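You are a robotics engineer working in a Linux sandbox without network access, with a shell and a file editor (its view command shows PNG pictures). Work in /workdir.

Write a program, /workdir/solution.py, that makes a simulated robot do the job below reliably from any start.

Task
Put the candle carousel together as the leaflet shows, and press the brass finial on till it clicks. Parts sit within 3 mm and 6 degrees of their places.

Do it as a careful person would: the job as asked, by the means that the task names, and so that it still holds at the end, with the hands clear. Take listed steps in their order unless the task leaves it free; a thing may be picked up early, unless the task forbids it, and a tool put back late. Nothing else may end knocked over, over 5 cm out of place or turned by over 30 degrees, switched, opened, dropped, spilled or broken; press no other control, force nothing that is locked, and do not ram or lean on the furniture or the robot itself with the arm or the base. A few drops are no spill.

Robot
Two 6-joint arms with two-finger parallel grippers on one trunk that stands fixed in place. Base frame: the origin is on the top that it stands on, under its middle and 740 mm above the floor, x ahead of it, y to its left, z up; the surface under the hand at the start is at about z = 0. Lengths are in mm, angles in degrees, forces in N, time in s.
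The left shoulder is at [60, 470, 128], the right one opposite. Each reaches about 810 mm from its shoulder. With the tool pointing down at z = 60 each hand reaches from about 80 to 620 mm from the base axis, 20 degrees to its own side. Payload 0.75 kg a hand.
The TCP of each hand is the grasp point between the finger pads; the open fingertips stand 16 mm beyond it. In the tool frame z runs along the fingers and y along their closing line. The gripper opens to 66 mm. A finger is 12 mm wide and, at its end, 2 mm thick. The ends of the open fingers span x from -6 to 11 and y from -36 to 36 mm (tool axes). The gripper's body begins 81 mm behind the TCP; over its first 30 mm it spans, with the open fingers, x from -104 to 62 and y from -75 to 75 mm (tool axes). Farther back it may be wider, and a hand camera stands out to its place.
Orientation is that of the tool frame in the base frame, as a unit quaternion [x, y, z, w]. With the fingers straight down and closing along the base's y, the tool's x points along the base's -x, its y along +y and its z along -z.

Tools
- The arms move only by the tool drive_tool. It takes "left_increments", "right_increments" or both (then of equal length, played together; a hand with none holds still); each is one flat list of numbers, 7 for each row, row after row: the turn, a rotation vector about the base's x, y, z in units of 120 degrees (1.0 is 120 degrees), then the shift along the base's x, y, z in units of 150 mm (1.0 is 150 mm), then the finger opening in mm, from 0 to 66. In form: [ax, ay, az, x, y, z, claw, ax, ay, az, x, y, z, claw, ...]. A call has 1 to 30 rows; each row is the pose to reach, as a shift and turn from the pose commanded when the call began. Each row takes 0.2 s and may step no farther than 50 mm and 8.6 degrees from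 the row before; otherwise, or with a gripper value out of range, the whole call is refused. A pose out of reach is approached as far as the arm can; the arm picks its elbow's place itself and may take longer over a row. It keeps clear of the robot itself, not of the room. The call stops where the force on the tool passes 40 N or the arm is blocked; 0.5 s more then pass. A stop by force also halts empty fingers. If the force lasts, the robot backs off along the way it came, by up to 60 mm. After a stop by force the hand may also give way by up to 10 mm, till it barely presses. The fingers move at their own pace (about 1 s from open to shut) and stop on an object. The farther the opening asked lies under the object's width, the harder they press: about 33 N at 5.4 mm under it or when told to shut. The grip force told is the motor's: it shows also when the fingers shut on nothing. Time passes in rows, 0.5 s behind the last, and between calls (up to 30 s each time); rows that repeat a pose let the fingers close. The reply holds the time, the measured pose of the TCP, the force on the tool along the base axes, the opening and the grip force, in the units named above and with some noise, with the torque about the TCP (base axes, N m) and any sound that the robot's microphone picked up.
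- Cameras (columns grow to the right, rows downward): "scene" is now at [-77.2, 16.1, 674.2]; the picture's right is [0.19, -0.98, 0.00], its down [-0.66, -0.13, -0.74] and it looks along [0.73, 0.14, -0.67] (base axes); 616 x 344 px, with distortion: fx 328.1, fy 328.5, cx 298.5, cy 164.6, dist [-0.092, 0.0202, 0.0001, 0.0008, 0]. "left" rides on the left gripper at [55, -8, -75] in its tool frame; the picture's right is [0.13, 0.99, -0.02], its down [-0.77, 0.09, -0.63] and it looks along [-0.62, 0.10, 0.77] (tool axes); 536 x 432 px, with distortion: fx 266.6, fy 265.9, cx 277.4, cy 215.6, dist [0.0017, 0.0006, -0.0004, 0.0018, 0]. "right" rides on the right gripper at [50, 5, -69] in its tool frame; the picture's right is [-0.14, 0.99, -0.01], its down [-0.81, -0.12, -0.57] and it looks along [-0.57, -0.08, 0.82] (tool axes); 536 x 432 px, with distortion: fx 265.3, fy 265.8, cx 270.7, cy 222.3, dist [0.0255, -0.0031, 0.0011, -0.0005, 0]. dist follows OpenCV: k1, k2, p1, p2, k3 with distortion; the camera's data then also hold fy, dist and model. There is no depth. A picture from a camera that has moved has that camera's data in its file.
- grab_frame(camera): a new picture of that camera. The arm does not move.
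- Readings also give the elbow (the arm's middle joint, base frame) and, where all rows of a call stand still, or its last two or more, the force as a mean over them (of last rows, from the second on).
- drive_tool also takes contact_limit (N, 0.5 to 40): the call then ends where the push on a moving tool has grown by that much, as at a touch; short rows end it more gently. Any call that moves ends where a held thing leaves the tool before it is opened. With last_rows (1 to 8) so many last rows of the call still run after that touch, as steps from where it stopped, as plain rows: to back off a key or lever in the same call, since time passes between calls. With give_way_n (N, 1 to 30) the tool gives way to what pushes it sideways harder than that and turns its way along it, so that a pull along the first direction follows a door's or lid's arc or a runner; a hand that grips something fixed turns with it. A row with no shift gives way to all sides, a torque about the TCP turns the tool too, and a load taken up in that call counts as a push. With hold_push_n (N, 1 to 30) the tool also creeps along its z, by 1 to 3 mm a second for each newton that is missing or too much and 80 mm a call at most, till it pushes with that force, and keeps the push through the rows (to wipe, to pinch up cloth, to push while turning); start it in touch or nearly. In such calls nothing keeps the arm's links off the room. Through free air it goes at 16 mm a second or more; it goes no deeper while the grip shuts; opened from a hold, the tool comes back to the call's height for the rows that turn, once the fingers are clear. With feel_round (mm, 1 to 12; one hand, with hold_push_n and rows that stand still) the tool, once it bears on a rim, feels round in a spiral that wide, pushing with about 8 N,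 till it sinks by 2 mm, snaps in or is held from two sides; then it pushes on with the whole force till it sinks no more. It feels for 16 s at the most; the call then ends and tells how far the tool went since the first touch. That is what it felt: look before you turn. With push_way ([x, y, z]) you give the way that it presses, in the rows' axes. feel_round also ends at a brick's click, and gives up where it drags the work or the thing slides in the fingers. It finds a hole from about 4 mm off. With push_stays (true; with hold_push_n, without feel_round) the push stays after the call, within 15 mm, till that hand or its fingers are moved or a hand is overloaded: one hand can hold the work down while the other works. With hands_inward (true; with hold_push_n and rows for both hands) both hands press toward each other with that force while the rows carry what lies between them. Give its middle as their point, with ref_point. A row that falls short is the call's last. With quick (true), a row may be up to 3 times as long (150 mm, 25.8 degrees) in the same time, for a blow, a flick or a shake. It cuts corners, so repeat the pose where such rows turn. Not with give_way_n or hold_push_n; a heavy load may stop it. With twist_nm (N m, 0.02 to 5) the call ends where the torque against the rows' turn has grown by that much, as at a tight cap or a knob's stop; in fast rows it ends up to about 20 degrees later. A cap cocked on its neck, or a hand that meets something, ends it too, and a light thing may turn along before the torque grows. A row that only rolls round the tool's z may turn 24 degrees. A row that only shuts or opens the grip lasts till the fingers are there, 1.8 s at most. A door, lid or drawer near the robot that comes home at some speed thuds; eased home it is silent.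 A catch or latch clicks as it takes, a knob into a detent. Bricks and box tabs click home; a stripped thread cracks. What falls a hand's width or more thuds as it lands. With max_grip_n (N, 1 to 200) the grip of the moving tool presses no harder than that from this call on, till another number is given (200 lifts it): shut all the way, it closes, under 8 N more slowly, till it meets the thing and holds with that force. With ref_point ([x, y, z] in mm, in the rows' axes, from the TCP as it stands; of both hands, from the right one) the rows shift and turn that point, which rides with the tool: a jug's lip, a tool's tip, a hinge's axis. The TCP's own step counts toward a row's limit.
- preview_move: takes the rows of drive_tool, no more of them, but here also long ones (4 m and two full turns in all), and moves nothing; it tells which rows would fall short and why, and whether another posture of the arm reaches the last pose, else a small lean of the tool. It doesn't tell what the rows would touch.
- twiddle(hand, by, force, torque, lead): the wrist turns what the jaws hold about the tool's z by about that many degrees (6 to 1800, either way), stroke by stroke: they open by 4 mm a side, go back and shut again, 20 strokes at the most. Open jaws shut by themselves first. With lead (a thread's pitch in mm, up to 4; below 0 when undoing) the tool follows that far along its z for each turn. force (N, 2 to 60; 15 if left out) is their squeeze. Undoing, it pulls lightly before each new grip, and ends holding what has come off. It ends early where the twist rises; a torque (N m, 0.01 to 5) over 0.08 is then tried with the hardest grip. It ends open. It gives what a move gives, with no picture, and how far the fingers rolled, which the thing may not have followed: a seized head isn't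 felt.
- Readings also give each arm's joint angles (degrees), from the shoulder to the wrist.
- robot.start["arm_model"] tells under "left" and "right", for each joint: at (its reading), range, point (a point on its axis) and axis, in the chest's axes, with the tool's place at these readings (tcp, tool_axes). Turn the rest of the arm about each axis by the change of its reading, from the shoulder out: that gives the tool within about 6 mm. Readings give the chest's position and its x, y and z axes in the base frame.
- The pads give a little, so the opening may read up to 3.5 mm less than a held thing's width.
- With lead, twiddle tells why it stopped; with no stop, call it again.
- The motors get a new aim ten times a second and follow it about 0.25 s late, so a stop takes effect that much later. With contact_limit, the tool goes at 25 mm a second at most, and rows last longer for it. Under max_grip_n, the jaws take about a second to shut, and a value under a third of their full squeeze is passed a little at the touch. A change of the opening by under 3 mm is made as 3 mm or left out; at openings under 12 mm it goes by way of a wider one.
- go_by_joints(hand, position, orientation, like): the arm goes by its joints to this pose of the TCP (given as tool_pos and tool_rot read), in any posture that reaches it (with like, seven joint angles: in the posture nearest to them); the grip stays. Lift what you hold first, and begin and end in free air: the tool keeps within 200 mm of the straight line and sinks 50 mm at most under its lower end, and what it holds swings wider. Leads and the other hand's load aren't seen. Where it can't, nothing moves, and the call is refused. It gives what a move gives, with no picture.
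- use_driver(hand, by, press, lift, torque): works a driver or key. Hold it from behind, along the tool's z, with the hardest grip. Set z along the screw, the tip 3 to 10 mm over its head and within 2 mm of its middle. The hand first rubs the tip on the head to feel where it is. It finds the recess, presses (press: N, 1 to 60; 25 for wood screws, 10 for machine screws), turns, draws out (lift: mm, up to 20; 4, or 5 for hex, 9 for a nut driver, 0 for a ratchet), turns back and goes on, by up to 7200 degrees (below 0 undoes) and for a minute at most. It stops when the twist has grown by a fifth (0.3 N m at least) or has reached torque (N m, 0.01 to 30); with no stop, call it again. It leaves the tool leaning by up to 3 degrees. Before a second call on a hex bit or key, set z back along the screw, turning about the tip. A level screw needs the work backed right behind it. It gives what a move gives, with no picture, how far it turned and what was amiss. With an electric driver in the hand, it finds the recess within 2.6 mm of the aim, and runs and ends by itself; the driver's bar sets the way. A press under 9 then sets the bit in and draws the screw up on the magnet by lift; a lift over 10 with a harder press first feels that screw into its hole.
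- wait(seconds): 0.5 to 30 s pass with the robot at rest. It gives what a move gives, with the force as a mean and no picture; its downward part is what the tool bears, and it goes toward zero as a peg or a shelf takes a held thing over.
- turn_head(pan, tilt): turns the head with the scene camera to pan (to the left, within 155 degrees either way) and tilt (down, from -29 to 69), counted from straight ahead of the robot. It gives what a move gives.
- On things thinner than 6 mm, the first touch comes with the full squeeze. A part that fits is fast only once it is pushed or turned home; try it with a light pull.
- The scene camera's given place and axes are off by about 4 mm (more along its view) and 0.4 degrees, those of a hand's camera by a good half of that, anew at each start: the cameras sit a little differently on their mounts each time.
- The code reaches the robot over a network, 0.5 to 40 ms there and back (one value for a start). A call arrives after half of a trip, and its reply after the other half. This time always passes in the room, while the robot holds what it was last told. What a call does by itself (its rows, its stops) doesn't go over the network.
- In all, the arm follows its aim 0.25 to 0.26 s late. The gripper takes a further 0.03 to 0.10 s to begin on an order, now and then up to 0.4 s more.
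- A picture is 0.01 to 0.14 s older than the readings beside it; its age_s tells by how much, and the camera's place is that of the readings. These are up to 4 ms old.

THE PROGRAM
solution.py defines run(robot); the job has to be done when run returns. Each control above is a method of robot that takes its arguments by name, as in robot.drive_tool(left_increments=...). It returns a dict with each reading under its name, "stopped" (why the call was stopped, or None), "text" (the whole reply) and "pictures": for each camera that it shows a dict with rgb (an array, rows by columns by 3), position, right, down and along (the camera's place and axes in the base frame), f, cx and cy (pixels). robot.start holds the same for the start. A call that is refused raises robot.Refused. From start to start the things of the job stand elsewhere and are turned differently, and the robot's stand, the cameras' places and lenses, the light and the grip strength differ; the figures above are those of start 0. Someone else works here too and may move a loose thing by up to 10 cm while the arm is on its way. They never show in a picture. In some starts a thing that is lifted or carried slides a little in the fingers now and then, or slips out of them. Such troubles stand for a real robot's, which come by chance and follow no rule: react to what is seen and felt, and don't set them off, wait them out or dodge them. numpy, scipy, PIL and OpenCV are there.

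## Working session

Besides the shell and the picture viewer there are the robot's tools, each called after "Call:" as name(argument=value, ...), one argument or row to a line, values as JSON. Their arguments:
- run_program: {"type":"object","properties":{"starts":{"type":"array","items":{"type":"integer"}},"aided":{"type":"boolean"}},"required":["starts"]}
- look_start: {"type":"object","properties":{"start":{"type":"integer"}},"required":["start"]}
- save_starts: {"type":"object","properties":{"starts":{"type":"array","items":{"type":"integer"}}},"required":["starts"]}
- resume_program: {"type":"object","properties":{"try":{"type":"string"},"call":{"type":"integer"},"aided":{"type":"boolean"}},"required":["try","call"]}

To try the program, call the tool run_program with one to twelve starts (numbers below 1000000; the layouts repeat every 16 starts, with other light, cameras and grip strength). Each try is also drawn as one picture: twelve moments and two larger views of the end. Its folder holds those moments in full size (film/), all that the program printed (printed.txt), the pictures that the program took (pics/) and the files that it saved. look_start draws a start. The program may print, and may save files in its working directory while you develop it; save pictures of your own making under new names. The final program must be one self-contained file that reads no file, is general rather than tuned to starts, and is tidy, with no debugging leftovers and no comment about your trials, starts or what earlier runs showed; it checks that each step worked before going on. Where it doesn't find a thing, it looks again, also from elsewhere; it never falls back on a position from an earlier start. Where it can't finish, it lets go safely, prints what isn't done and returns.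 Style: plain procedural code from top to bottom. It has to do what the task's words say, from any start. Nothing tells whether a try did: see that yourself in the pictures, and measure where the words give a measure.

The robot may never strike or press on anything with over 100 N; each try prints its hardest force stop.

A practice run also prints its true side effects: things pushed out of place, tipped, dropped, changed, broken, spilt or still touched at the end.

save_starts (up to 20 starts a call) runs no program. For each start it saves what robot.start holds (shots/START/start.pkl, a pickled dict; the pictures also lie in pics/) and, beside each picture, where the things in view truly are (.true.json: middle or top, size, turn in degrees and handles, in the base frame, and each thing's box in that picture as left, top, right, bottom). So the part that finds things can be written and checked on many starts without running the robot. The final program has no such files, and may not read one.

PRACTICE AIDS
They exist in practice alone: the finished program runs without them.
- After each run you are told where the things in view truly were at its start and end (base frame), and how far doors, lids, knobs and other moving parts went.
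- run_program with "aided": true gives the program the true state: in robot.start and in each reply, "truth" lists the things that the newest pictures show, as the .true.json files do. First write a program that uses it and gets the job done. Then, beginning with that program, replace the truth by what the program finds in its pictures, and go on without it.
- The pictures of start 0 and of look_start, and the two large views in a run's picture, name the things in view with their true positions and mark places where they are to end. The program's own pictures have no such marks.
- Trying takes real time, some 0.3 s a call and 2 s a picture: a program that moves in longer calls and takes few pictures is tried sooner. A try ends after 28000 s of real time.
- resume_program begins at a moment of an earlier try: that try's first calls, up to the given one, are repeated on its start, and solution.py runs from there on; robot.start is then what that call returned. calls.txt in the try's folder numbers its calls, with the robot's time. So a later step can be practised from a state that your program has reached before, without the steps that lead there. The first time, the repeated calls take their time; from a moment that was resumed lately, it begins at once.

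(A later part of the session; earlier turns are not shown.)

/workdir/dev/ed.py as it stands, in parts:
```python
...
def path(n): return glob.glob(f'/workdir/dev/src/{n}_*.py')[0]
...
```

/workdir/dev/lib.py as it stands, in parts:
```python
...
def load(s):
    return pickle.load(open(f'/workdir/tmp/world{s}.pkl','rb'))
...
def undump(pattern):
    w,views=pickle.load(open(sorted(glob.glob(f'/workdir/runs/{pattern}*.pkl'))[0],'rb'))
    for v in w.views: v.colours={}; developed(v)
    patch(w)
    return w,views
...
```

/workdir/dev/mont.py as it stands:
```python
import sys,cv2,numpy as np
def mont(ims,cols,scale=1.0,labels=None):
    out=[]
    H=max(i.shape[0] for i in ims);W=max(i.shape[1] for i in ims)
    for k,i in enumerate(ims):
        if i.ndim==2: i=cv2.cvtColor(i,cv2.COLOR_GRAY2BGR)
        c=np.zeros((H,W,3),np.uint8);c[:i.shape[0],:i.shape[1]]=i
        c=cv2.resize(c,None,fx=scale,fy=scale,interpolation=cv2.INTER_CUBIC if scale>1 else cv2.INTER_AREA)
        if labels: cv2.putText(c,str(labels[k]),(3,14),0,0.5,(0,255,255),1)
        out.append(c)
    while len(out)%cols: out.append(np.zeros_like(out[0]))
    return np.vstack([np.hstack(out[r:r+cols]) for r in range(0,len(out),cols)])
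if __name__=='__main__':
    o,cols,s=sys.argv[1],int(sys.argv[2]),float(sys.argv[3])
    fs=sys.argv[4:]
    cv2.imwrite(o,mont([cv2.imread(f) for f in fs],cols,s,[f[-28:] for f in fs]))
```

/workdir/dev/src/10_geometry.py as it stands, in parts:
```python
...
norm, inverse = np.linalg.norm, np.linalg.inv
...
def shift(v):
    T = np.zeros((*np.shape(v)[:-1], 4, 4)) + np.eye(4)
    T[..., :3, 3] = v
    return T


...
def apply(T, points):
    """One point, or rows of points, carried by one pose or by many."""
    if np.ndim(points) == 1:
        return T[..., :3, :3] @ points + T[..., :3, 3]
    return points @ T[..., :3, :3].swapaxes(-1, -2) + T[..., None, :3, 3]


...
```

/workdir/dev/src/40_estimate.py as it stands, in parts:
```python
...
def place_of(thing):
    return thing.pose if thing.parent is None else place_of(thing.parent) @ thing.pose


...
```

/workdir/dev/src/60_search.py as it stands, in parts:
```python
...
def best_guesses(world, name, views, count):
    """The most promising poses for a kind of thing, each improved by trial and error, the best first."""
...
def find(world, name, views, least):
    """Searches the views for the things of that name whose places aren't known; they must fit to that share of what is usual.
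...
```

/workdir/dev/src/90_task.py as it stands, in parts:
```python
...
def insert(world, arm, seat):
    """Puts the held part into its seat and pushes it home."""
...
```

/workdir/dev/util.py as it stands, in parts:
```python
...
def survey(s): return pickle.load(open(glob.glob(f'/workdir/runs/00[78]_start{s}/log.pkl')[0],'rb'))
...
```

View /workdir/tmp/a.png

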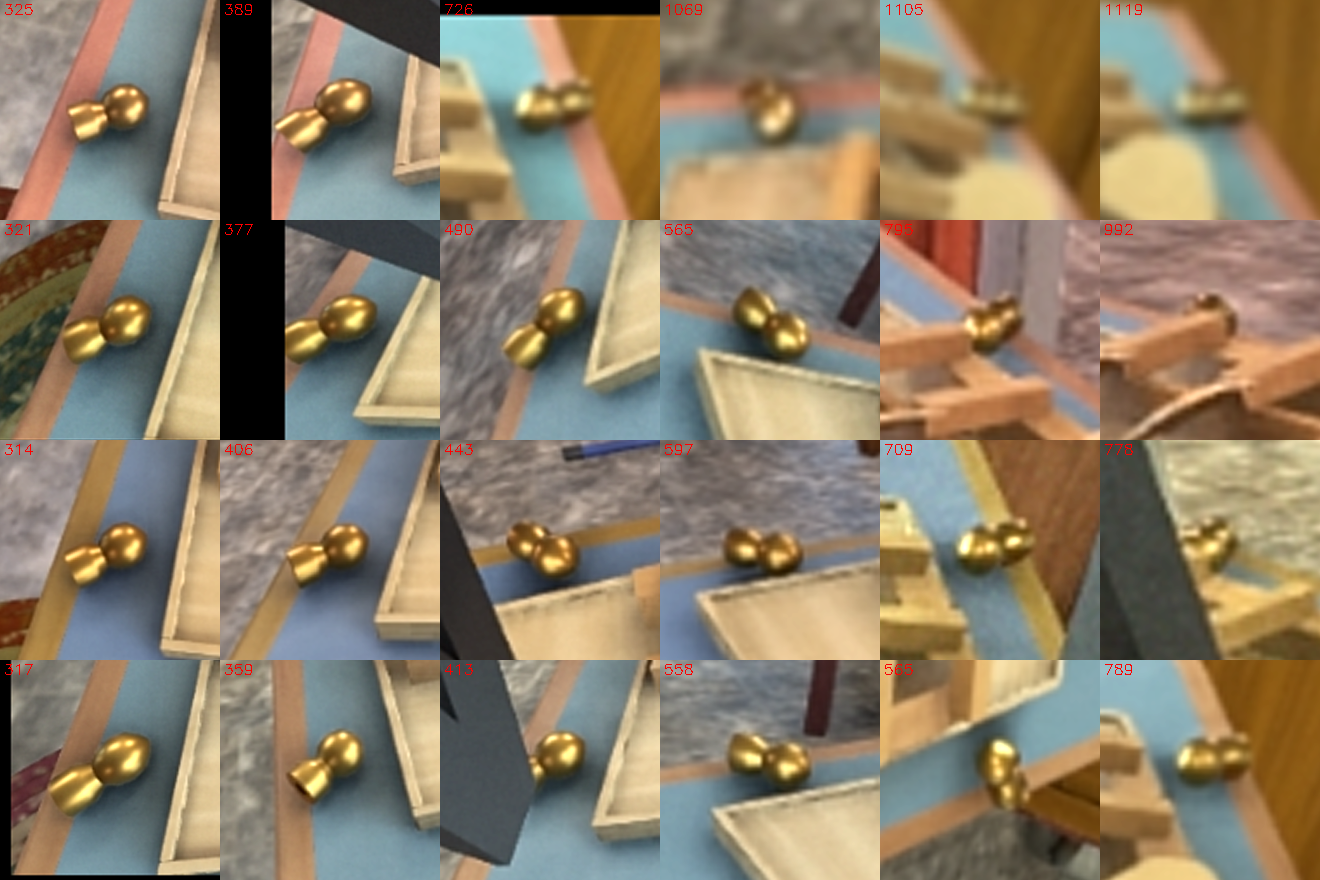

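```bash
cd /workdir && python3 -c "
import cv2,numpy as np
im=cv2.imread('runs/034_start183/film.png'); print(im.shape)
a=cv2.resize(im[740:850,120:300],None,fx=4,fy=4,interpolation=cv2.INTER_CUBIC)
b=cv2.resize(im[70:125,380:470],None,fx=8,fy=8,interpolation=cv2.INTER_CUBIC)
cv2.imwrite('tmp/a.png',np.hstack([a,b]))"; cat dev/src/70_room.py dev/src/85_plans.py
```

```text
(1000, 1280, 3)
# ---------------------------------------------------------------- keeping clear of things

ROOMY = 32  # the clearance that quick moves need
LEAFLET_BERTH = 1.06  # the elbows pass close by the leaflet's corners, so it counts as this much larger
FIST = np.array([(0, 0, -20, 45), (0, 35, -85, 45), (0, -35, -85, 45), (-65, 0, -120, 50), (0, 0, -160, 45)])


class Trouble(Exception):
    """A step did not go as planned."""


def partner(world, arm):
    return world.arms[arm is world.arms[0]]


def thinned(points, pitch):
    return points[np.unique((points / pitch).round() @ [1, 1e3, 1e6], return_index=True)[1]]


def part_balls(part):
    return np.insert(thinned(part.shape.skin, 10), 3, 1, 1)


def bulk_of(arm, hand=hand_balls):
    """The hand and what it holds, as balls in the tool's frame."""
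    return np.vstack([hand(arm.gap)] + ([carried(arm.load.pose, part_balls(arm.load))] if arm.load else []))


def fist_of(arm):
    """The same in a few balls, to keep the arms apart."""
    return np.vstack([FIST] + ([carried(arm.load.pose, some(part_balls(arm.load), 24))] if arm.load else []))


def surroundings(world, but=(), floor=0):
    """The things that stand about; unknown ones may reach up to the floor. Postures of the other arm go into room.company."""
    skipped = [*but, *(arm.load for arm in world.arms)]
    points = np.vstack([-1000 * Z] + [apply(place_of(body), body.shape.skin * (LEAFLET_BERTH if body.name == "leaflet" else 1))
                                      for body in world.bodies if body.known and body not in skipped])
    fine, coarse = (cKDTree(cloud, 48, balanced_tree=False) for cloud in (points, thinned(points, 7)))
    return Record(world=world, fine=fine, coarse=coarse, floor=floor, company=[])


def gaps(room, bulk, enough):
    """How far each ball is from the table and the things on it."""
    radii = bulk[..., 3]
    distances = bulk[..., 2] - place_of(room.world.table)[2, 3] - room.floor * (bulk[..., 0] > 220)
    for small, large, tree in ((0, 6, room.fine), (6, 14, room.coarse), (14, 50, room.coarse)):
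        group = (radii > small) & (radii <= large)
        distances[group] = np.minimum(distances[group], tree.query(bulk[group][:, :3], distance_upper_bound=large + enough)[0])
    return np.minimum(distances - radii, enough)


def clearance(room, arm, joints, bulk):
    """How far an arm is from everything, up to ROOMY, for any number of postures."""
    result, valid = np.full(joints.shape[:-1], -99.0), np.isfinite(joints).all(-1)
    result[valid] = gaps(room, arm_balls(arm, joints[valid], bulk), ROOMY).min(-1)
    ours, other = arm_balls(arm, joints[valid], fist_of(arm))[:, :, None], partner(room.world, arm)
    for stance in room.company:
        theirs = arm_balls(other, stance, fist_of(other))
        apart = norm(ours[..., :3] - theirs[:, :3], axis=-1) - ours[..., 3] - theirs[:, 3]
        result[valid] = np.minimum(result[valid], apart.min((1, 2)) - 15)
    return result


def bend_of(joints):
    return 1 if joints[4] > 0 else -1


def way_out(room, arm, joints, bulk):
    """The best straight way from a posture into the open: where it ends, and its tightest spot."""
    tool, lengths = tool_at(arm, joints), np.arange(7, 170, 7)
    back, home = -tool[:3, 2], unit((SHOULDERS[arm.name] - tool[:3, 3]) * [1, 1, 0])
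    ways = unit([Z, Z + back, back, back * [1, 1, 0.3], 2 * Z + home, Z + home])
    paths = joints_for(arm, shift(ways[:, None] * lengths[:, None]) @ tool, bend_of(joints))
    smooth = abs(np.diff(paths, axis=1, prepend=np.broadcast_to(joints, (len(ways), 1, 6)))).max(2) < 15
    paths[~(smooth & (leeway(paths) > min(0, leeway(joints) - 1)))] = np.nan
    free = clearance(room, arm, paths, bulk)
    tightest = np.minimum.accumulate(free, axis=1)
    merits = 25 * np.tanh(tightest / 6) + np.minimum(tightest, 14) + 0.6 * free - 0.03 * lengths
    best = np.unravel_index(merits.argmax(), merits.shape)
    return Record(joints=paths[best], tightest=tightest[best], free=free[best])


def route(room, arm, start, goal, bulk):
    """Postures to pass on the way from one posture to another, by the least detour that is free; loads stay over the table."""
    def tightest(a, b):
        return clearance(room, arm, np.linspace(a, b, int(abs(b - a) @ [0.5, 0.5, 0.4, 0.15, 0.2, 0.1]) + 2), bulk).min()

    def detour(height):
        stops = start + (goal - start) * np.sort(np.clip(random.uniform(-0.5, 1.5, (random.integers(1, 3), 6)), 0, 1), 0)
        stops[:, 1:3] -= random.uniform((0.2, -0.7), (1, 0.7), (len(stops), 2)) * height
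        return np.vstack([start, np.clip(stops, LOWEST + 3, HIGHEST - 3), goal])

    def length(way):
        points = tool_at(arm, way)[:, :3, 3]
        overhang = np.maximum(0, 70 - room_on_table(room.world, points)).sum() if arm.load else 0
        return norm(np.diff(points, axis=0), axis=1).sum() + 3 * overhang + 30 * len(way)

    random, wanted = room.world.random, min(tightest(start, start), tightest(goal, goal)) - 3
    best, stops = tightest(start, goal), [goal]
    for way in sorted(map(detour, np.geomspace(5, 60, 130)), key=length):
        if best < wanted and leeway(way[1:-1]).min() > -6 and (free := min(map(tightest, way, way[1:]))) > best:
            best, stops = free, way[1:]
    if best < min(12, wanted):
        raise Trouble(f"the {arm.name} arm has no free way")
    return stops


# ---------------------------------------------------------------- planning how to take a part and where to put it

# For each part: its width between the pads, the turns that leave it alike, and the spots (x, z) to take it by, the best first.
ROUND = range(0, 360, 10)
HOLDS = {"spindle": (9.6, (0, 180), ((0, 70), (0, 100))), "toadstool": (27.8, ROUND, ((0, 38.6),)),
         "tree": (26, ROUND, ((0, 22), (0, 37))), "pillar": (17.6, ROUND, ((0, 64.5), (0, 113))),
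         "candle": (14.1, ROUND, ((0, 42), (0, 56))), "cross": (22, (0, 90, 180, 270), ((30, 5), (46, 5))),
         "hub": (53, ROUND, ((0, 10),)), "vane": (11.4, (0,), ((14, 6.5), (28, 6.5), (42, 6.5))),
         "finial": (21.4, ROUND, ((0, 25.6),))}
FLAT_SIDES = {"vane": [1, 2], "cross": [1]}  # their own axes along which the parts that aren't round get clamped
PAD = np.array([3, 0, 8.5])  # the spot between the fingers that holds a part, in the tool's frame
RISES = (0, 3.5, 5.5)


def width_of(world, name):
    return HOLDS[name][0] * world.size


def spots_of(world, name):
    return np.insert(HOLDS[name][2], 1, 0, 1) * world.size


def room_in_hand(world, name, tools):
    """How far a part stays from all of the hand but the pads, for tool poses in the part's frame."""
    hand = hand_balls(width_of(world, name))
    hand = carried(tools, hand[hand[:, 2] < -20])
    return (cKDTree(world.shapes[name].skin).query(hand[..., :3], distance_upper_bound=50)[0] - hand[..., 3]).min(1)


def grips(world, name):
    """The proper ways to hold a part: the tool's poses in the part's frame, and what speaks against each."""
    spots = spots_of(world, name)
    courses = range(0, 180, 15) if name == "spindle" else (0,) if HOLDS[name][1] is ROUND else (0, 180)
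    spot, course, tilt, roll = np.array(list(product(range(len(spots)), courses, range(0, 130, 6), (0, 180)))).T
    tools = shift(spots[spot]) @ pointing(course, tilt, roll) @ shift(-PAD)
    free = room_in_hand(world, name, tools)
    costs = 0.5 * spot + 0.6 * (roll > 0) + (np.maximum(0, tilt - 40) / 25) ** 2 + np.exp(-free / 2)
    return Record(tools=tools[free > 0.5], costs=costs[free > 0.5])


def stations(room, arm, tools, opening, lift):
    """How awkward it is to stand at each of the tool poses and to rise from there, and the postures for it."""
    low, high = (np.stack([joints_for(arm, shift(Z * z) @ tools, bend) for bend in (1, -1)]) for z in (0, lift))
    ease = np.minimum(leeway(low), leeway(high))
    costs = 4 * np.exp(-ease / 3) + (low[..., 3] / 130) ** 2 + (abs(high - low).max(-1) / 30) ** 2
    costs = np.where(ease > 1, costs, np.inf)
    low, high = (np.where((costs[0] <= costs[1])[..., None], *joints) for joints in (low, high))
    costs = costs.min(0)
    for joints in (low, high):
        valid = np.isfinite(costs)
        bulk = arm_balls(arm, joints[valid], hand_balls(min(66, opening)))
        free = gaps(room, bulk, 14)
        crowding = (bulk[..., 3] / 8 * (np.exp(-free / 4) - np.exp(-14 / 4))).sum(1)
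        costs[valid] += np.where(free.min(1) > 0, crowding, np.inf)
    return costs, low


def best_stations(world, room, arm, name, pose, tools, lift, rises=(0,)):
    """For each grip, the best of the part's like turns to stand at: its cost, the part's pose and the posture.

    A thin part that lies flat is taken as if it lay higher by one of the rises, which keeps the fingertips off the table."""
    rises, yaws = np.array(list(product(rises, HOLDS[name][1]))).T
    poses = shift(np.outer(rises, Z)) @ pose @ turn(Z, yaws)
    costs, joints = stations(room, arm, poses[:, None] @ tools, width_of(world, name) + 12, lift)
    costs += 0.2 * rises[:, None] ** 2
    best = costs.argmin(0), np.arange(len(tools))
    return Record(costs=costs[best], poses=poses[best[0]], joints=joints[best])


def free_seats(world, name, table):
    """The seats in which, as far as is known, nothing stands."""
    taken = np.array([-1000 * Z] + [place_of(part)[:3, 3] for part in world.parts
                                    if (part.seat if table is HOMES else part.known and part.parent.name != "hand")])
    free = [seat for seat in seats(world, name, table) if norm(taken - seat_pose(seat)[:3, 3], axis=1).min() > 4]
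    if name == "spindle":  # its two holes are to lie side by side before the arm that brings the figures
        for seat in free:
            seat.pose = seat.pose @ turn(Z, 90 + heading(apply(inverse(seat_pose(seat)), SHOULDERS["left"])))
    return free


def gate_over(room, arm, joints, seat, bulk):
    """The way from the open to just above a seat, if there is one."""
    hover = joints_for(arm, shift(Z * (seat.depth + 12)) @ tool_at(arm, joints), bend_of(joints))
    gate = way_out(room, arm, hover, bulk)
    return gate if gate.tightest > 1 and gate.free > 12 else None


def proper_picks(world, arm, parts):
    """Picks whose grip also serves in a free seat."""
    name = parts[0].name
    held, homes, room = grips(world, name), free_seats(world, name, HOMES), surroundings(world)
    goals = [best_stations(world, room, arm, name, seat_pose(seat), held.tools, seat.depth + 12) for seat in homes]
    for part in parts:
        pick = best_stations(world, surroundings(world, [part]), arm, name, place_of(part), held.tools, 25, RISES)
        whim = part.setbacks * 2 * world.random.uniform(0.5, 1.5, len(held.tools))
        for seat, goal in zip(homes, goals):
            costs = pick.costs + held.costs + goal.costs + whim
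            for i in np.argsort(costs)[:4]:
                yield Record(cost=costs[i], part=part, arm=arm, joints=pick.joints[i], seat=seat, goal=goal.joints[i],
                             grip=inverse(place_of(part)) @ pick.poses[i] @ held.tools[i])


def rough_picks(world, arm, parts):
    """Picks that serve only to lay a part down in a better way; the fingers may close on it askew."""
    random, count = world.random, 80000
    for part in parts:
        poses, spots = place_of(part) @ turn(Z, random.choice(HOLDS[part.name][1], count)), spots_of(world, part.name)
        spots = spots[0] + np.outer(random.uniform(-0.3, 1, count), spots[-1] - spots[0])
        course, tilt, roll, rise = random.uniform((-90, 0, -110, 0), (90, 75, 110, RISES[-1]), (count, 4)).T
        tools = (shift((poses @ shift(spots))[:, :3, 3] + np.outer(rise, Z))
                 @ pointing(course + heading(middle_of(part) - SHOULDERS[arm.name]), tilt, roll) @ shift(-PAD))
        closing = abs(inverse(poses) @ tools)[:, :3, 1]
        skews = np.arcsin(closing[:, 0 if part.name in FLAT_SIDES else 2]) / DEG
        if part.name in FLAT_SIDES:
            skews = np.hypot(0.8 * skews, 0.6 * np.arccos(closing[:, FLAT_SIDES[part.name]].max(1)) / DEG)
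        usable = np.nonzero((skews < 55) & (leeway(joints_for(arm, tools, 1)) > 1))[0]
        usable = usable[np.argsort(skews[usable] * random.random(len(usable)))[:2500]]
        costs, joints = stations(surroundings(world, [part]), arm, tools[usable], width_of(world, part.name) + 18, 20)
        costs += (skews[usable] / 13) ** 2 + 0.2 * rise[usable] ** 2 + part.setbacks * 2 * random.uniform(0.5, 1.5, len(costs))
        for i in np.argsort(costs)[:60]:
            yield Record(cost=costs[i], part=part, arm=arm, joints=joints[i], seat=None,
                         grip=inverse(place_of(part)) @ tools[usable[i]])


def plan_pick(world, name):
    """Chooses a part, an arm, a grip, how wide to open the fingers and the way in. Parts that can hardly be reached go first."""
    def options(picks, parts):
        return sorted((pick for arm in world.arms for pick in picks(world, arm, parts) if np.isfinite(pick.cost)),
                      key=lambda pick: pick.cost)

    def first_open(picks):
        for pick in picks:
            loaded = np.vstack([hand_balls(width_of(world, name)), carried(inverse(pick.grip), part_balls(pick.part))])
            if pick.seat and not gate_over(surroundings(world, [pick.part]), pick.arm, pick.goal, pick.seat, loaded + [0, 0, 0, 1]):
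                continue
            for spare, needed in ((26, 2.3), (18, 1), (12, 1), (26, 0), (18, 0), (12, 0)):
                pick.opening = min(66, width_of(world, name) + spare)
                hand = hand_balls(pick.opening)
                pick.gate = way_out(room, pick.arm, pick.joints, hand)
                if min(pick.gate.tightest, *clearance(room, pick.arm, pick.joints[None], hand)) > needed and pick.gate.free > 12:
                    return pick

    room, parts = surroundings(world), loose(world, name)
    proper = options(proper_picks, parts)
    remote = [part for part in parts if not any(pick.part is part for pick in proper)
              and min(norm(middle_of(part) - shoulder) for shoulder in SHOULDERS.values()) > 660]
    if pick := first_open(options(rough_picks, remote) + proper) or first_open(options(rough_picks, parts)):
        return pick
    for part in parts:
        part.setbacks += 1
        forget(world, part)
    raise Trouble(f"no grip reaches the {name}")


def resting_places(world, arm):
    """Free spots on the arm's side of the table, as seats without depth. A part that the grip lets only lean is left to tip over."""
    part, random, count = arm.load, world.random, 40000
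    leans = np.maximum(0, random.uniform(-40, 130, count))
    spots = random.uniform((270, -60, 0), (680, 560, 0), (count, 3)) * np.sign(SHOULDERS[arm.name])
    poses = (shift(spots) @ turn(Z, random.uniform(0, 360, count)) @ turn(X, leans) @ turn(Z, random.uniform(0, 360, count))
             @ RESTS[part.name][0] @ turn(Z, random.choice(HOLDS[part.name][1], count)))
    poses[:, 2, 3] = -(poses[:, 2, :3] @ part.shape.corners.T).min(1)
    tools = place_of(world.table) @ poses @ inverse(part.pose)
    usable = (leeway(joints_for(arm, tools, 1)) > 4) & ((apply(tools, GRIPPER[:, :3])[..., 2] - GRIPPER[:, 3]).min(1) > 0)
    poses, leans = poses[usable], leans[usable]
    points = apply(poses, some(part.shape.skin, 20))
    free = surroundings(world).coarse.query(apply(place_of(world.table), points), distance_upper_bound=60)[0].min(1)
    usable = np.nonzero(np.minimum(free, room_on_table(world, points).min(1) - 40) > 25 + leans / 4)[0]
    return [Record(carrier=world.table, pose=poses[i], depth=0, lean=leans[i]) for i in usable[np.argsort(leans[usable])[:400]]]


def plan_place(world, arm):
    """Chooses where the held part goes: home if the grip allows it, else to a place from which another grip does."""
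    part, room, homes = arm.load, surroundings(world), free_seats(world, arm.load.name, HOMES)

    def reachable(places):
        for seat in places:
            goal = best_stations(world, room, arm, part.name, seat_pose(seat), inverse(part.pose)[None], seat.depth + 12)
            seat.cost, seat.joints, seat.pose = goal.costs[0], goal.joints[0], inverse(place_of(seat.carrier)) @ goal.poses[0]
        return [seat for seat in places if np.isfinite(seat.cost)]

    def first_open(options):
        for seat in sorted(options, key=lambda seat: seat.cost):
            seat.gate = gate_over(room, arm, seat.joints, seat, bulk_of(arm))
            if seat.gate:
                return seat

    if part.misses < 3 and (seat := first_open(reachable(homes))):
        return seat
    held = grips(world, part.name)
    finals = [held.costs + np.min([best_stations(world, room, other, part.name, seat_pose(seat), held.tools, seat.depth + 12).costs
                                   for seat in homes], 0, initial=30) for other in world.arms]
    options = reachable(resting_places(world, arm))
    for seat in options:
        seat.cost += seat.lean / 2 + (norm(seat.pose[:3, 3] - middle_of(part)) / 250) ** 2
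    options = sorted(options, key=lambda seat: seat.cost)[:120]
    for seat in options:
        regrips = [best_stations(world, room, other, part.name, seat_pose(seat), held.tools[best], 25, RISES).costs + costs[best]
                   for other, costs in zip(world.arms, finals) for best in [np.argsort(costs)[:12]]]
        seat.cost += np.min(regrips, initial=60)
    if seat := first_open(options):
        return seat
    raise Trouble(f"there is no place for the {part.name}")


def plan_sweep(world, teams, opening, riders, motion):
    """Chooses a team of arms, each with one of its tool poses, to lead the riders through most of a motion of the first."""
    room, fixed, hand = surroundings(world), surroundings(world, riders), hand_balls(opening)

    def best_way(arm, tools, sweep):
        costs, joints = stations(room, arm, tools, opening, 20)
        valid = np.isfinite(costs)
        costs[valid] += stations(fixed, arm, sweep[-1] @ tools[valid], opening, 20)[0]
        for i in np.argsort(costs)[:np.isfinite(costs).sum()]:
            path = joints_for(arm, sweep @ tools[i], bend_of(joints[i]))
            if leeway(path).min() > 1 and abs(np.diff(path, axis=0)).max() < 14:
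                gate = way_out(room, arm, joints[i], hand)
                if min(gate.tightest, clearance(fixed, arm, path, hand).min()) > 1:
                    return Record(cost=costs[i], arm=arm, tool=tools[i], path=path, gate=gate)

    pivot, eased, plans = shift(place_of(riders[0])[:3, 3]), np.sin(np.linspace(0, 90, 29) * DEG) ** 2, []
    for share, team in product((1, 0.8, 0.65, 0.5, 0.35, 0.2), teams):
        sweep = pivot @ twist(np.outer(share * eased, motion)) @ inverse(pivot)
        ways = [best_way(arm, tools, sweep) for arm, tools in team]
        if all(ways):
            plans.append(Record(cost=sum(way.cost + 3 / share for way in ways), ways=ways, sweep=sweep, opening=opening,
                                body=riders[0]))
    if not plans:
        raise Trouble(f"the arms cannot move the {riders[0].name}")
    return min(plans, key=lambda plan: plan.cost)


def plan_base_move(world, way, degrees):
    """Both hands take opposite cups from outside, under the candles."""
    course, tilt, height = np.array(list(product(range(145, 216, 7), range(22, 67, 4), (9.5, 11)))).T
    tools = [seat_pose(cup) @ shift(np.outer(height * world.size, Z)) @ pointing(course + heading(cup.pose[:3, 3]), tilt) @ shift(-PAD)
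             for cup in seats(world, "candle", HOMES)]
    teams = [list(zip(world.arms, (tools[k], tools[k - 2]))) for k in range(4)]
    return plan_sweep(world, teams, 34, [world.bodies[0], *fitted(world)],
                      np.r_[way, 0, 0, np.clip(degrees + 4 * np.sign(degrees), -70, 70) * DEG])


def plan_hub_turn(world, degrees):
    """One hand goes astride a vane with open fingers; some of its way is lost in the play."""
    held, vanes = grips(world, "vane").tools, fitted(world, "vane")
    spots = shift(apply(held, PAD))
    tools = np.vstack([place_of(vane) @ (spots @ shift(Z * 2) @ turn(Z, skew) @ inverse(spots) @ held)[spots[:, 0, 3] < 35]
                       for vane in vanes for skew in (0, -15, 15, -30, 30)])
    return plan_sweep(world, [[(arm, tools)] for arm in world.arms], 26, fitted(world, "hub") + vanes,
                      np.r_[0, 0, 0, 0, 0, (degrees + 10 * np.sign(degrees)) * DEG])


def way_to_better_place(world):
    """The free straight way that brings the base nearest to both arms, and how far it is from them before and after."""
    base = world.bodies[0]
    centre, room = place_of(base)[:3, 3], surroundings(world, [base, *fitted(world)])
    ways = np.array(list(product(range(-200, 41, 5), range(-120, 121, 5), [0.0])))
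    free = room.fine.query(centre + 5 * Z + np.linspace(0 * ways, ways, 8))[0]
    ways = ways[free.min(0) >= min(base.shape.corners[:, 0].max() + 18, free[0, 0])]
    before, after = (np.max([norm((spots - shoulder)[..., :2], axis=-1) for shoulder in SHOULDERS.values()], 0)
                     for spots in (centre, centre + ways))
    best = (np.maximum(after, 590) + 0.1 * norm(ways, axis=1)).argmin()
    return ways[best], before, after[best]


def turn_toward(world, arm, name, within):
    """The least turn of the carousel that brings a free seat so near to the side which the arm reaches best."""
    centre = place_of(world.bodies[0])[:3, 3]
    turns = [wrap(heading(SHOULDERS[arm.name] + 60 * X - centre) - heading(seat_pose(seat)[:3, 3] - place_of(seat.carrier)[:3, 3]))
             for seat in free_seats(world, name, HOMES)]
    least = min(turns, key=abs)
    return least - np.clip(least, -within, within)


def plan_preparation(world, name):
    """The move of the base or of the hub, if any, that is needed to bring a seat for that part within easy reach."""
    _, arm = min(((norm(middle_of(part) - SHOULDERS[arm.name]), arm) for part in loose(world, name) for arm in world.arms),
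                 key=lambda pair: pair[0])
    held, room, degrees = grips(world, name), surroundings(world), 0
    if name in ("toadstool", "tree", "pillar", "candle") and not any(
            (best_stations(world, room, arm, name, seat_pose(seat), held.tools, seat.depth + 12).costs + held.costs).min() < 4
            for seat in free_seats(world, name, HOMES)):
        degrees = turn_toward(world, arm, name, 90 if name == "pillar" else 40)
    way, before, after = way_to_better_place(world)
    if degrees or before > max(680, after + 25):
        return plan_base_move(world, way, degrees)
    if name == "vane" and fitted(world, "vane") and turn_toward(world, arm, name, 25):
        return plan_hub_turn(world, turn_toward(world, arm, name, 0))
```

View /workdir/tmp/a.png

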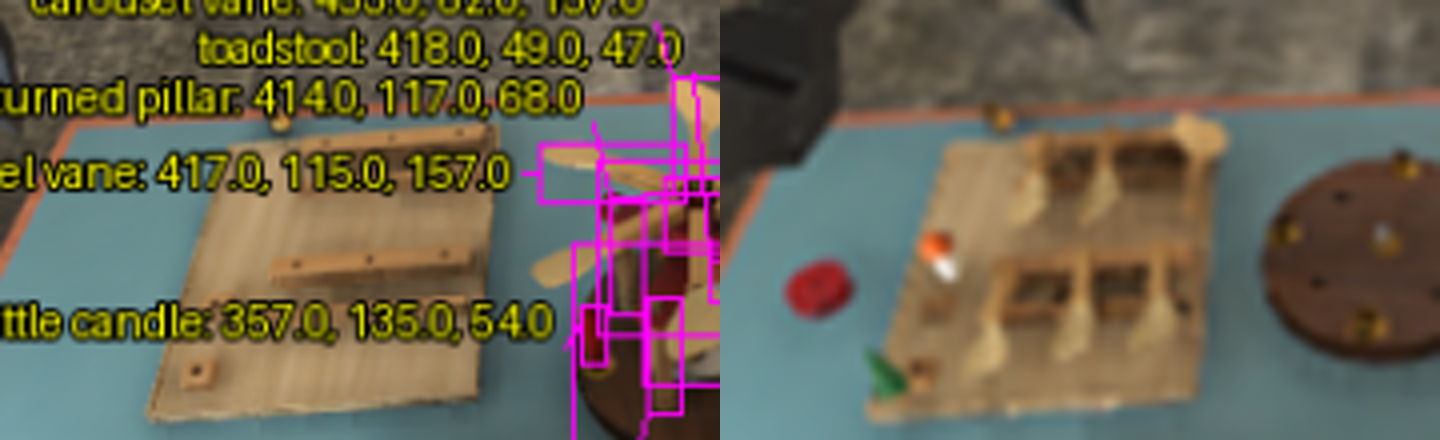

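```bash
cd /workdir && cat > tmp/t40.py <<'E'
import sys; sys.path.insert(0,'/workdir/dev')
from lib import *
R={}
for d in sorted(glob.glob('runs/0[23][0-9]_start*')):
    g=sorted(glob.glob(d+'/world_*survey.pkl'))
    if not g: continue
    s=int(d.split('start')[1])
    try: w,views=pickle.load(open(g[0],'rb'))
    except Exception as e: continue
    if not len(w.table_edges): continue
    e=w.table_edges; T=place_of(w.table)
    # edge x at y=+450, -450 ; side y at x=500
    def at(e,k,val):
        e=T@e; t=(val-e[k,3])/e[k,1]; return (e[:2,3]+t*e[:2,1])[1-k]
    R.setdefault(s%16,[]).append((at(e[0],1,450),at(e[0],1,-450),at(e[1],0,500),at(e[2],0,500)))
for k in sorted(R):
    A=np.array(R[k]); m=np.median(A,0); print(k,len(A),m.round(),(A.min(0)-m).round(),(A.max(0)-m).round())
E
python3 tmp/t40.py
cat > tmp/t41.py <<'E'
import sys; sys.path.insert(0,'/workdir/dev')
import lib
from lib import *
from multiprocessing import Pool
def job(r):
    w,views=undump(r); o=r
    for n in ("pillar tray","vane tray"): find(w,n,views,.6)
    for n in ("vane","hub","toadstool"): find(w,n,views,.85)
    e0=w.table_edges[0]
    for d in (10,0,-8,-16,-24):
        w.table_edges[0]=e0@shift(X*d); res=[]
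        for k in range(2):
            p,sc=best_guesses(w,'finial',views,19); dist=norm(apply(p,w.shapes['finial'].middle)[:,:2]-[630,475],axis=1); hit=np.nonzero(dist<15)[0]
            res.append(f'{sc[hit[0]]:.2f}#{hit[0]}' if len(hit) else '----  '); other=sc[dist>30].max(initial=0)
        o+=f' | {d}: '+' '.join(res)+f' ({other:.2f})'
    return o
for o in Pool(2).imap(job,('035_start183/world_0056','035_start199/world_0055','033_start167/world_0054','030_start151/world_005')): print(o)
E
time python3 tmp/t41.py
```

```text
0 8 [ 705.  685.  600. -575.] [-4. -5. -7. -8.] [10.  7. 10.  5.]
1 5 [ 735.  671.  606. -566.] [-8. -4. -3. -1.] [5. 7. 1. 5.]
2 6 [ 727.  743.  517. -648.] [ -7. -10. -10. -13.] [ 9. 12.  8. 12.]
3 7 [ 746.  640.  513. -665.] [ -9.  -4. -11.  -3.] [ 1.  4.  2. 14.]
4 8 [ 728.  688.  495. -685.] [-13. -19. -10.  -5.] [ 3. 12.  3.  9.]
5 5 [ 723.  649.  482. -695.] [-6. -8. -8. -2.] [4. 2. 3. 4.]
6 8 [ 674.  731.  561. -612.] [-6. -1. -1. -5.] [2. 8. 6. 8.]
7 11 [ 654.  725.  682. -495.] [-12. -12. -11. -13.] [10.  8.  7.  8.]
8 5 [ 734.  626.  502. -666.] [-12.  -5.  -7. -10.] [ 4.  7. 14.  2.]
9 6 [ 620.  709.  676. -503.] [ -4.  -2. -12.  -3.] [7. 7. 2. 5.]
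10 6 [ 755.  744.  511. -666.] [-11.  -2. -11. -10.] [11. 15. 11.  6.]
11 6 [ 723.  674.  615. -549.] [-9. -4. -5. -4.] [7. 8. 8. 9.]
12 8 [ 667.  763.  618. -557.] [ -5. -20.  -5.  -9.] [11.  3.  5.  7.]
13 5 [ 711.  761.  564. -613.] [ -6.  -6. -14.  -8.] [13. 14.  3.  1.]
14 4 [ 656.  763.  618. -567.] [ -5. -11. -13.  -1.] [5. 6. 1. 5.]
15 3 [ 705.  655.  604. -583.] [ -2.  -9. -18.  -1.] [0. 7. 2. 5.]
035_start183/world_0056 | 10: 0.13#0 0.13#0 (0.07) | 0: 0.13#0 0.12#0 (0.07) | -8: 0.11#0 0.10#0 (0.08) | -16: ----   ----   (0.07) | -24: ----   ----   (0.07)
035_start199/world_0055 | 10: 0.18#0 0.16#0 (0.14) | 0: 0.15#0 0.15#0 (0.12) | -8: 0.12#4 0.11#4 (0.14) | -16: 0.11#4 0.10#5 (0.12) | -24: 0.11#4 ----   (0.14)
033_start167/world_0054 | 10: 0.13#1 0.17#0 (0.16) | 0: 0.14#0 0.15#2 (0.17) | -8: 0.11#9 0.08#16 (0.15) | -16: 0.09#14 ----   (0.16) | -24: ----   ----   (0.16)
030_start151/world_005 | 10: 0.17#0 0.17#0 (0.16) | 0: 0.13#2 0.12#3 (0.14) | -8: 0.09#7 0.11#5 (0.15) | -16: 0.07#7 ----   (0.15) | -24: ----   ----   (0.15)
real	1m22.734s
user	2m39.326s
sys	0m1.144s
```

```bash
cd /workdir; cat dev/src/40_estimate.py | sed -n 1,169p; grep -n "def unit" -A4 dev/src/10_geometry.py
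```

```text
# ---------------------------------------------------------------- where everything is
# One Kalman filter holds the kit's size and six errors for each thing: the parts, the table, the arms' joints,
# the cameras and the places from which the last pictures were taken. A thing's pose is given in its parent's frame.

SLOTS, KEPT_VIEWS = 52, 16
HEAD = np.array([-77.0, 0, 674])


def new_thing(world, name, parent=None, pose=np.eye(4), mm=0.0, degrees=0.0):
    first = 1 + 6 * len(world.things)
    thing = Record(name=name, slot=slice(first, first + 6), shape=world.shapes.get(name), known=False,
                   seat=None, setbacks=0, misses=0, sureness=0, haunts=[])
    world.things.append(thing)
    put(world, thing, parent, pose, mm, degrees)
    return thing


def errors(mm, degrees):
    return np.r_[np.ones(3) * mm, np.ones(3) * degrees * DEG]


def put(world, thing, parent, pose, mm=0.0, degrees=0.0):
    """Forgets what was known of a thing's pose and starts anew."""
    thing.parent, thing.pose = parent, pose
    world.spread[thing.slot] = world.spread[:, thing.slot] = 0
    world.spread[thing.slot, thing.slot] = np.diag(errors(mm, degrees) ** 2)


def place_of(thing):
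    return thing.pose if thing.parent is None else place_of(thing.parent) @ thing.pose


def middle_of(thing):
    return apply(place_of(thing), thing.shape.middle)


def posture(arm):
    return arm.reading + arm.offsets


def leverage(world, thing):
    """How each error in the filter moves a thing in the room."""
    J = np.zeros((6, len(world.spread)))
    while thing is not None:
        if thing.name in SHOULDERS:
            J[:, thing.slot] = levers(thing, posture(thing), 0 * Z)
        else:
            J[:, thing.slot] = adjoint(place_of(thing))
        thing = thing.parent
    return J


def attach(world, thing, parent):
    """Lets a thing ride with another parent from where it is."""
    T = place_of(thing)
    F = adjoint(inverse(T)) @ (leverage(world, thing) - leverage(world, parent))
    world.spread[thing.slot] = F @ world.spread
    world.spread[:, thing.slot] = world.spread @ F.T
    thing.parent, thing.pose = parent, T if parent is None else inverse(place_of(parent)) @ T


def loosen(world, thing, mm, degrees, frame=None):
    """Allows that a thing has shifted and turned, in the given frame or else about its middle along the room's axes."""
    A = adjoint(inverse(place_of(thing)) @ (shift(middle_of(thing)) if frame is None else frame))
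    world.spread[thing.slot, thing.slot] += A * errors(mm, degrees) ** 2 @ A.T


def correct(world, change):
    """Takes the estimated errors out of the size and the poses."""
    world.size *= 1 + change[0]
    for name, form in world.shapes.items():
        if name not in FIXED_SIZE:
            for field in ("point", "offsets", "centres", "radii", "corners", "skin", "middle", "radius"):
                setattr(form, field, getattr(form, field) * (1 + change[0]))
    for thing, step in zip(world.things, twist(change[1:].reshape(-1, 6))):
        if thing.name in SHOULDERS:
            thing.offsets = thing.offsets + change[thing.slot] / DEG
            thing.pose = frames(thing, posture(thing))[-1]
        else:
            thing.pose = thing.pose @ step


def tool_reading(reply, name):
    return twist([*reply[name + "_tool_pos"], *Rotation.from_quat(reply[name + "_tool_rot"]).as_rotvec()])


def camera_reading(picture):
    axes = np.array([picture["right"], picture["down"], picture["along"]]).T
    return twist([*picture["position"], *Rotation.from_matrix(axes).as_rotvec()])


def take_readings(world, reply):
    """Listens, and follows the arms. A hand's small error of its own fades and comes anew as the arm travels."""
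    world.reply = reply  # DEV
    world.clicked |= bool(re.search("heard.*(snap|click)", reply["text"]))
    for arm in world.arms:
        joints = np.delete(reply[arm.name + "_joint angles"], 2) * arm.signs
        finer = solve(arm, tool_reading(reply, arm.name), 1 if joints[4] > 0 else -1)
        if abs(finer - joints).max() < 1:
            joints = finer
        kept, slot = np.exp(-norm(joints - arm.reading) / 60), arm.hand.slot
        arm.reading, arm.gap, arm.lift = joints, reply[arm.name + "_finger_gap"], reply[arm.name + "_contact_force"][2]
        arm.pose = frames(arm, posture(arm))[-1]
        arm.hand.pose = twist(untwist(arm.hand.pose) * kept)
        world.spread[slot] *= kept
        world.spread[:, slot] *= kept
        world.spread[slot, slot] += np.diag(errors(0.3, 0.1) ** 2) * (1 - kept ** 2)


def new_world(robot, seed):
    world = Record(robot=robot, shapes={name: make() for name, make in SHAPES.items()}, size=1.0, things=[], arms=[],
                   spread=np.zeros((1 + 6 * SLOTS,) * 2), views=[], table_edges=[], hunches={}, clicked=False,
                   random=np.random.default_rng(seed))
    world.spread[0, 0] = 0.045 ** 2
    world.table = new_thing(world, "table", mm=(0, 0, 8), degrees=(0.05, 0.05, 0))
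    world.head = new_thing(world, "head", None, shift(HEAD), 4, 0.4)
    reply = robot.wait(seconds=0.5)
    for name, signs in (("left", (-1, 1, 1, -1, 1, -1)), ("right", (1,) * 6)):
        foot = new_thing(world, "foot", mm=(5, 3, 2.5), degrees=(0.3, 0.3, 0))
        arm = new_thing(world, name, foot, mm=np.array([0.8, 0.35, 0.35]) * DEG, degrees=2.3)
        arm.signs, arm.reading, arm.offsets, arm.load = np.array(signs), np.zeros(6), np.zeros(6), None
        arm.lags, arm.claw = np.zeros((2, 6)), 66.0
        arm.hand = new_thing(world, "hand", arm)
        arm.lens = Record(picture=robot.grab_frame(camera=name)["pictures"][name])
        mount = inverse(tool_reading(reply, name)) @ camera_reading(arm.lens.picture)
        arm.camera = new_thing(world, "camera", arm.hand, mount, 2.5, 0.3)
        arm.fingers = new_thing(world, "fingers", arm.hand)
        world.arms.append(arm)
    world.parts = [new_thing(world, name, world.table) for name, count in STEPS for _ in range(count)]
    world.bodies = [new_thing(world, name, world.table) for name in FURNITURE] + world.parts
    take_readings(world, reply)
    for arm in world.arms:
        arm.aim = arm.reading
    return world


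def forget(world, body):
    """Marks a thing as lost; its last known place is kept as a hint for the search."""
    body.haunts.append(middle_of(body) * [1, 1, 0])
    attach(world, body, world.table)
    body.known, body.seat = False, None


def named(world, name):
    return [body for body in world.bodies if body.name == name]


def fitted(world, *names):
    """The parts of these names, or of any, that are in their places."""
    return [part for part in world.parts if part.seat and (part.name in names or not names)]


def loose(world, name):
    return [part for part in named(world, name) if part.known and not part.seat and part.parent.name != "hand"]


def seat_pose(seat):
    return place_of(seat.carrier) @ seat.pose


def seats(world, name, table):
    """The places for a kind of part, from HOMES or RACKS, at the kit's size."""
    if name not in table:
        return []
    carrier, poses, depth = table[name]
    return [Record(carrier=body, pose=shift(pose[:3, 3] * (world.size - 1)) @ pose, depth=depth * world.size)
            for body in named(world, carrier) if body.known for pose in poses]


19:def unit(v):
20-    v = np.asarray(v, float)
21-    return v / (norm(v, axis=-1, keepdims=True) + 1e-12)
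22-
23-
```

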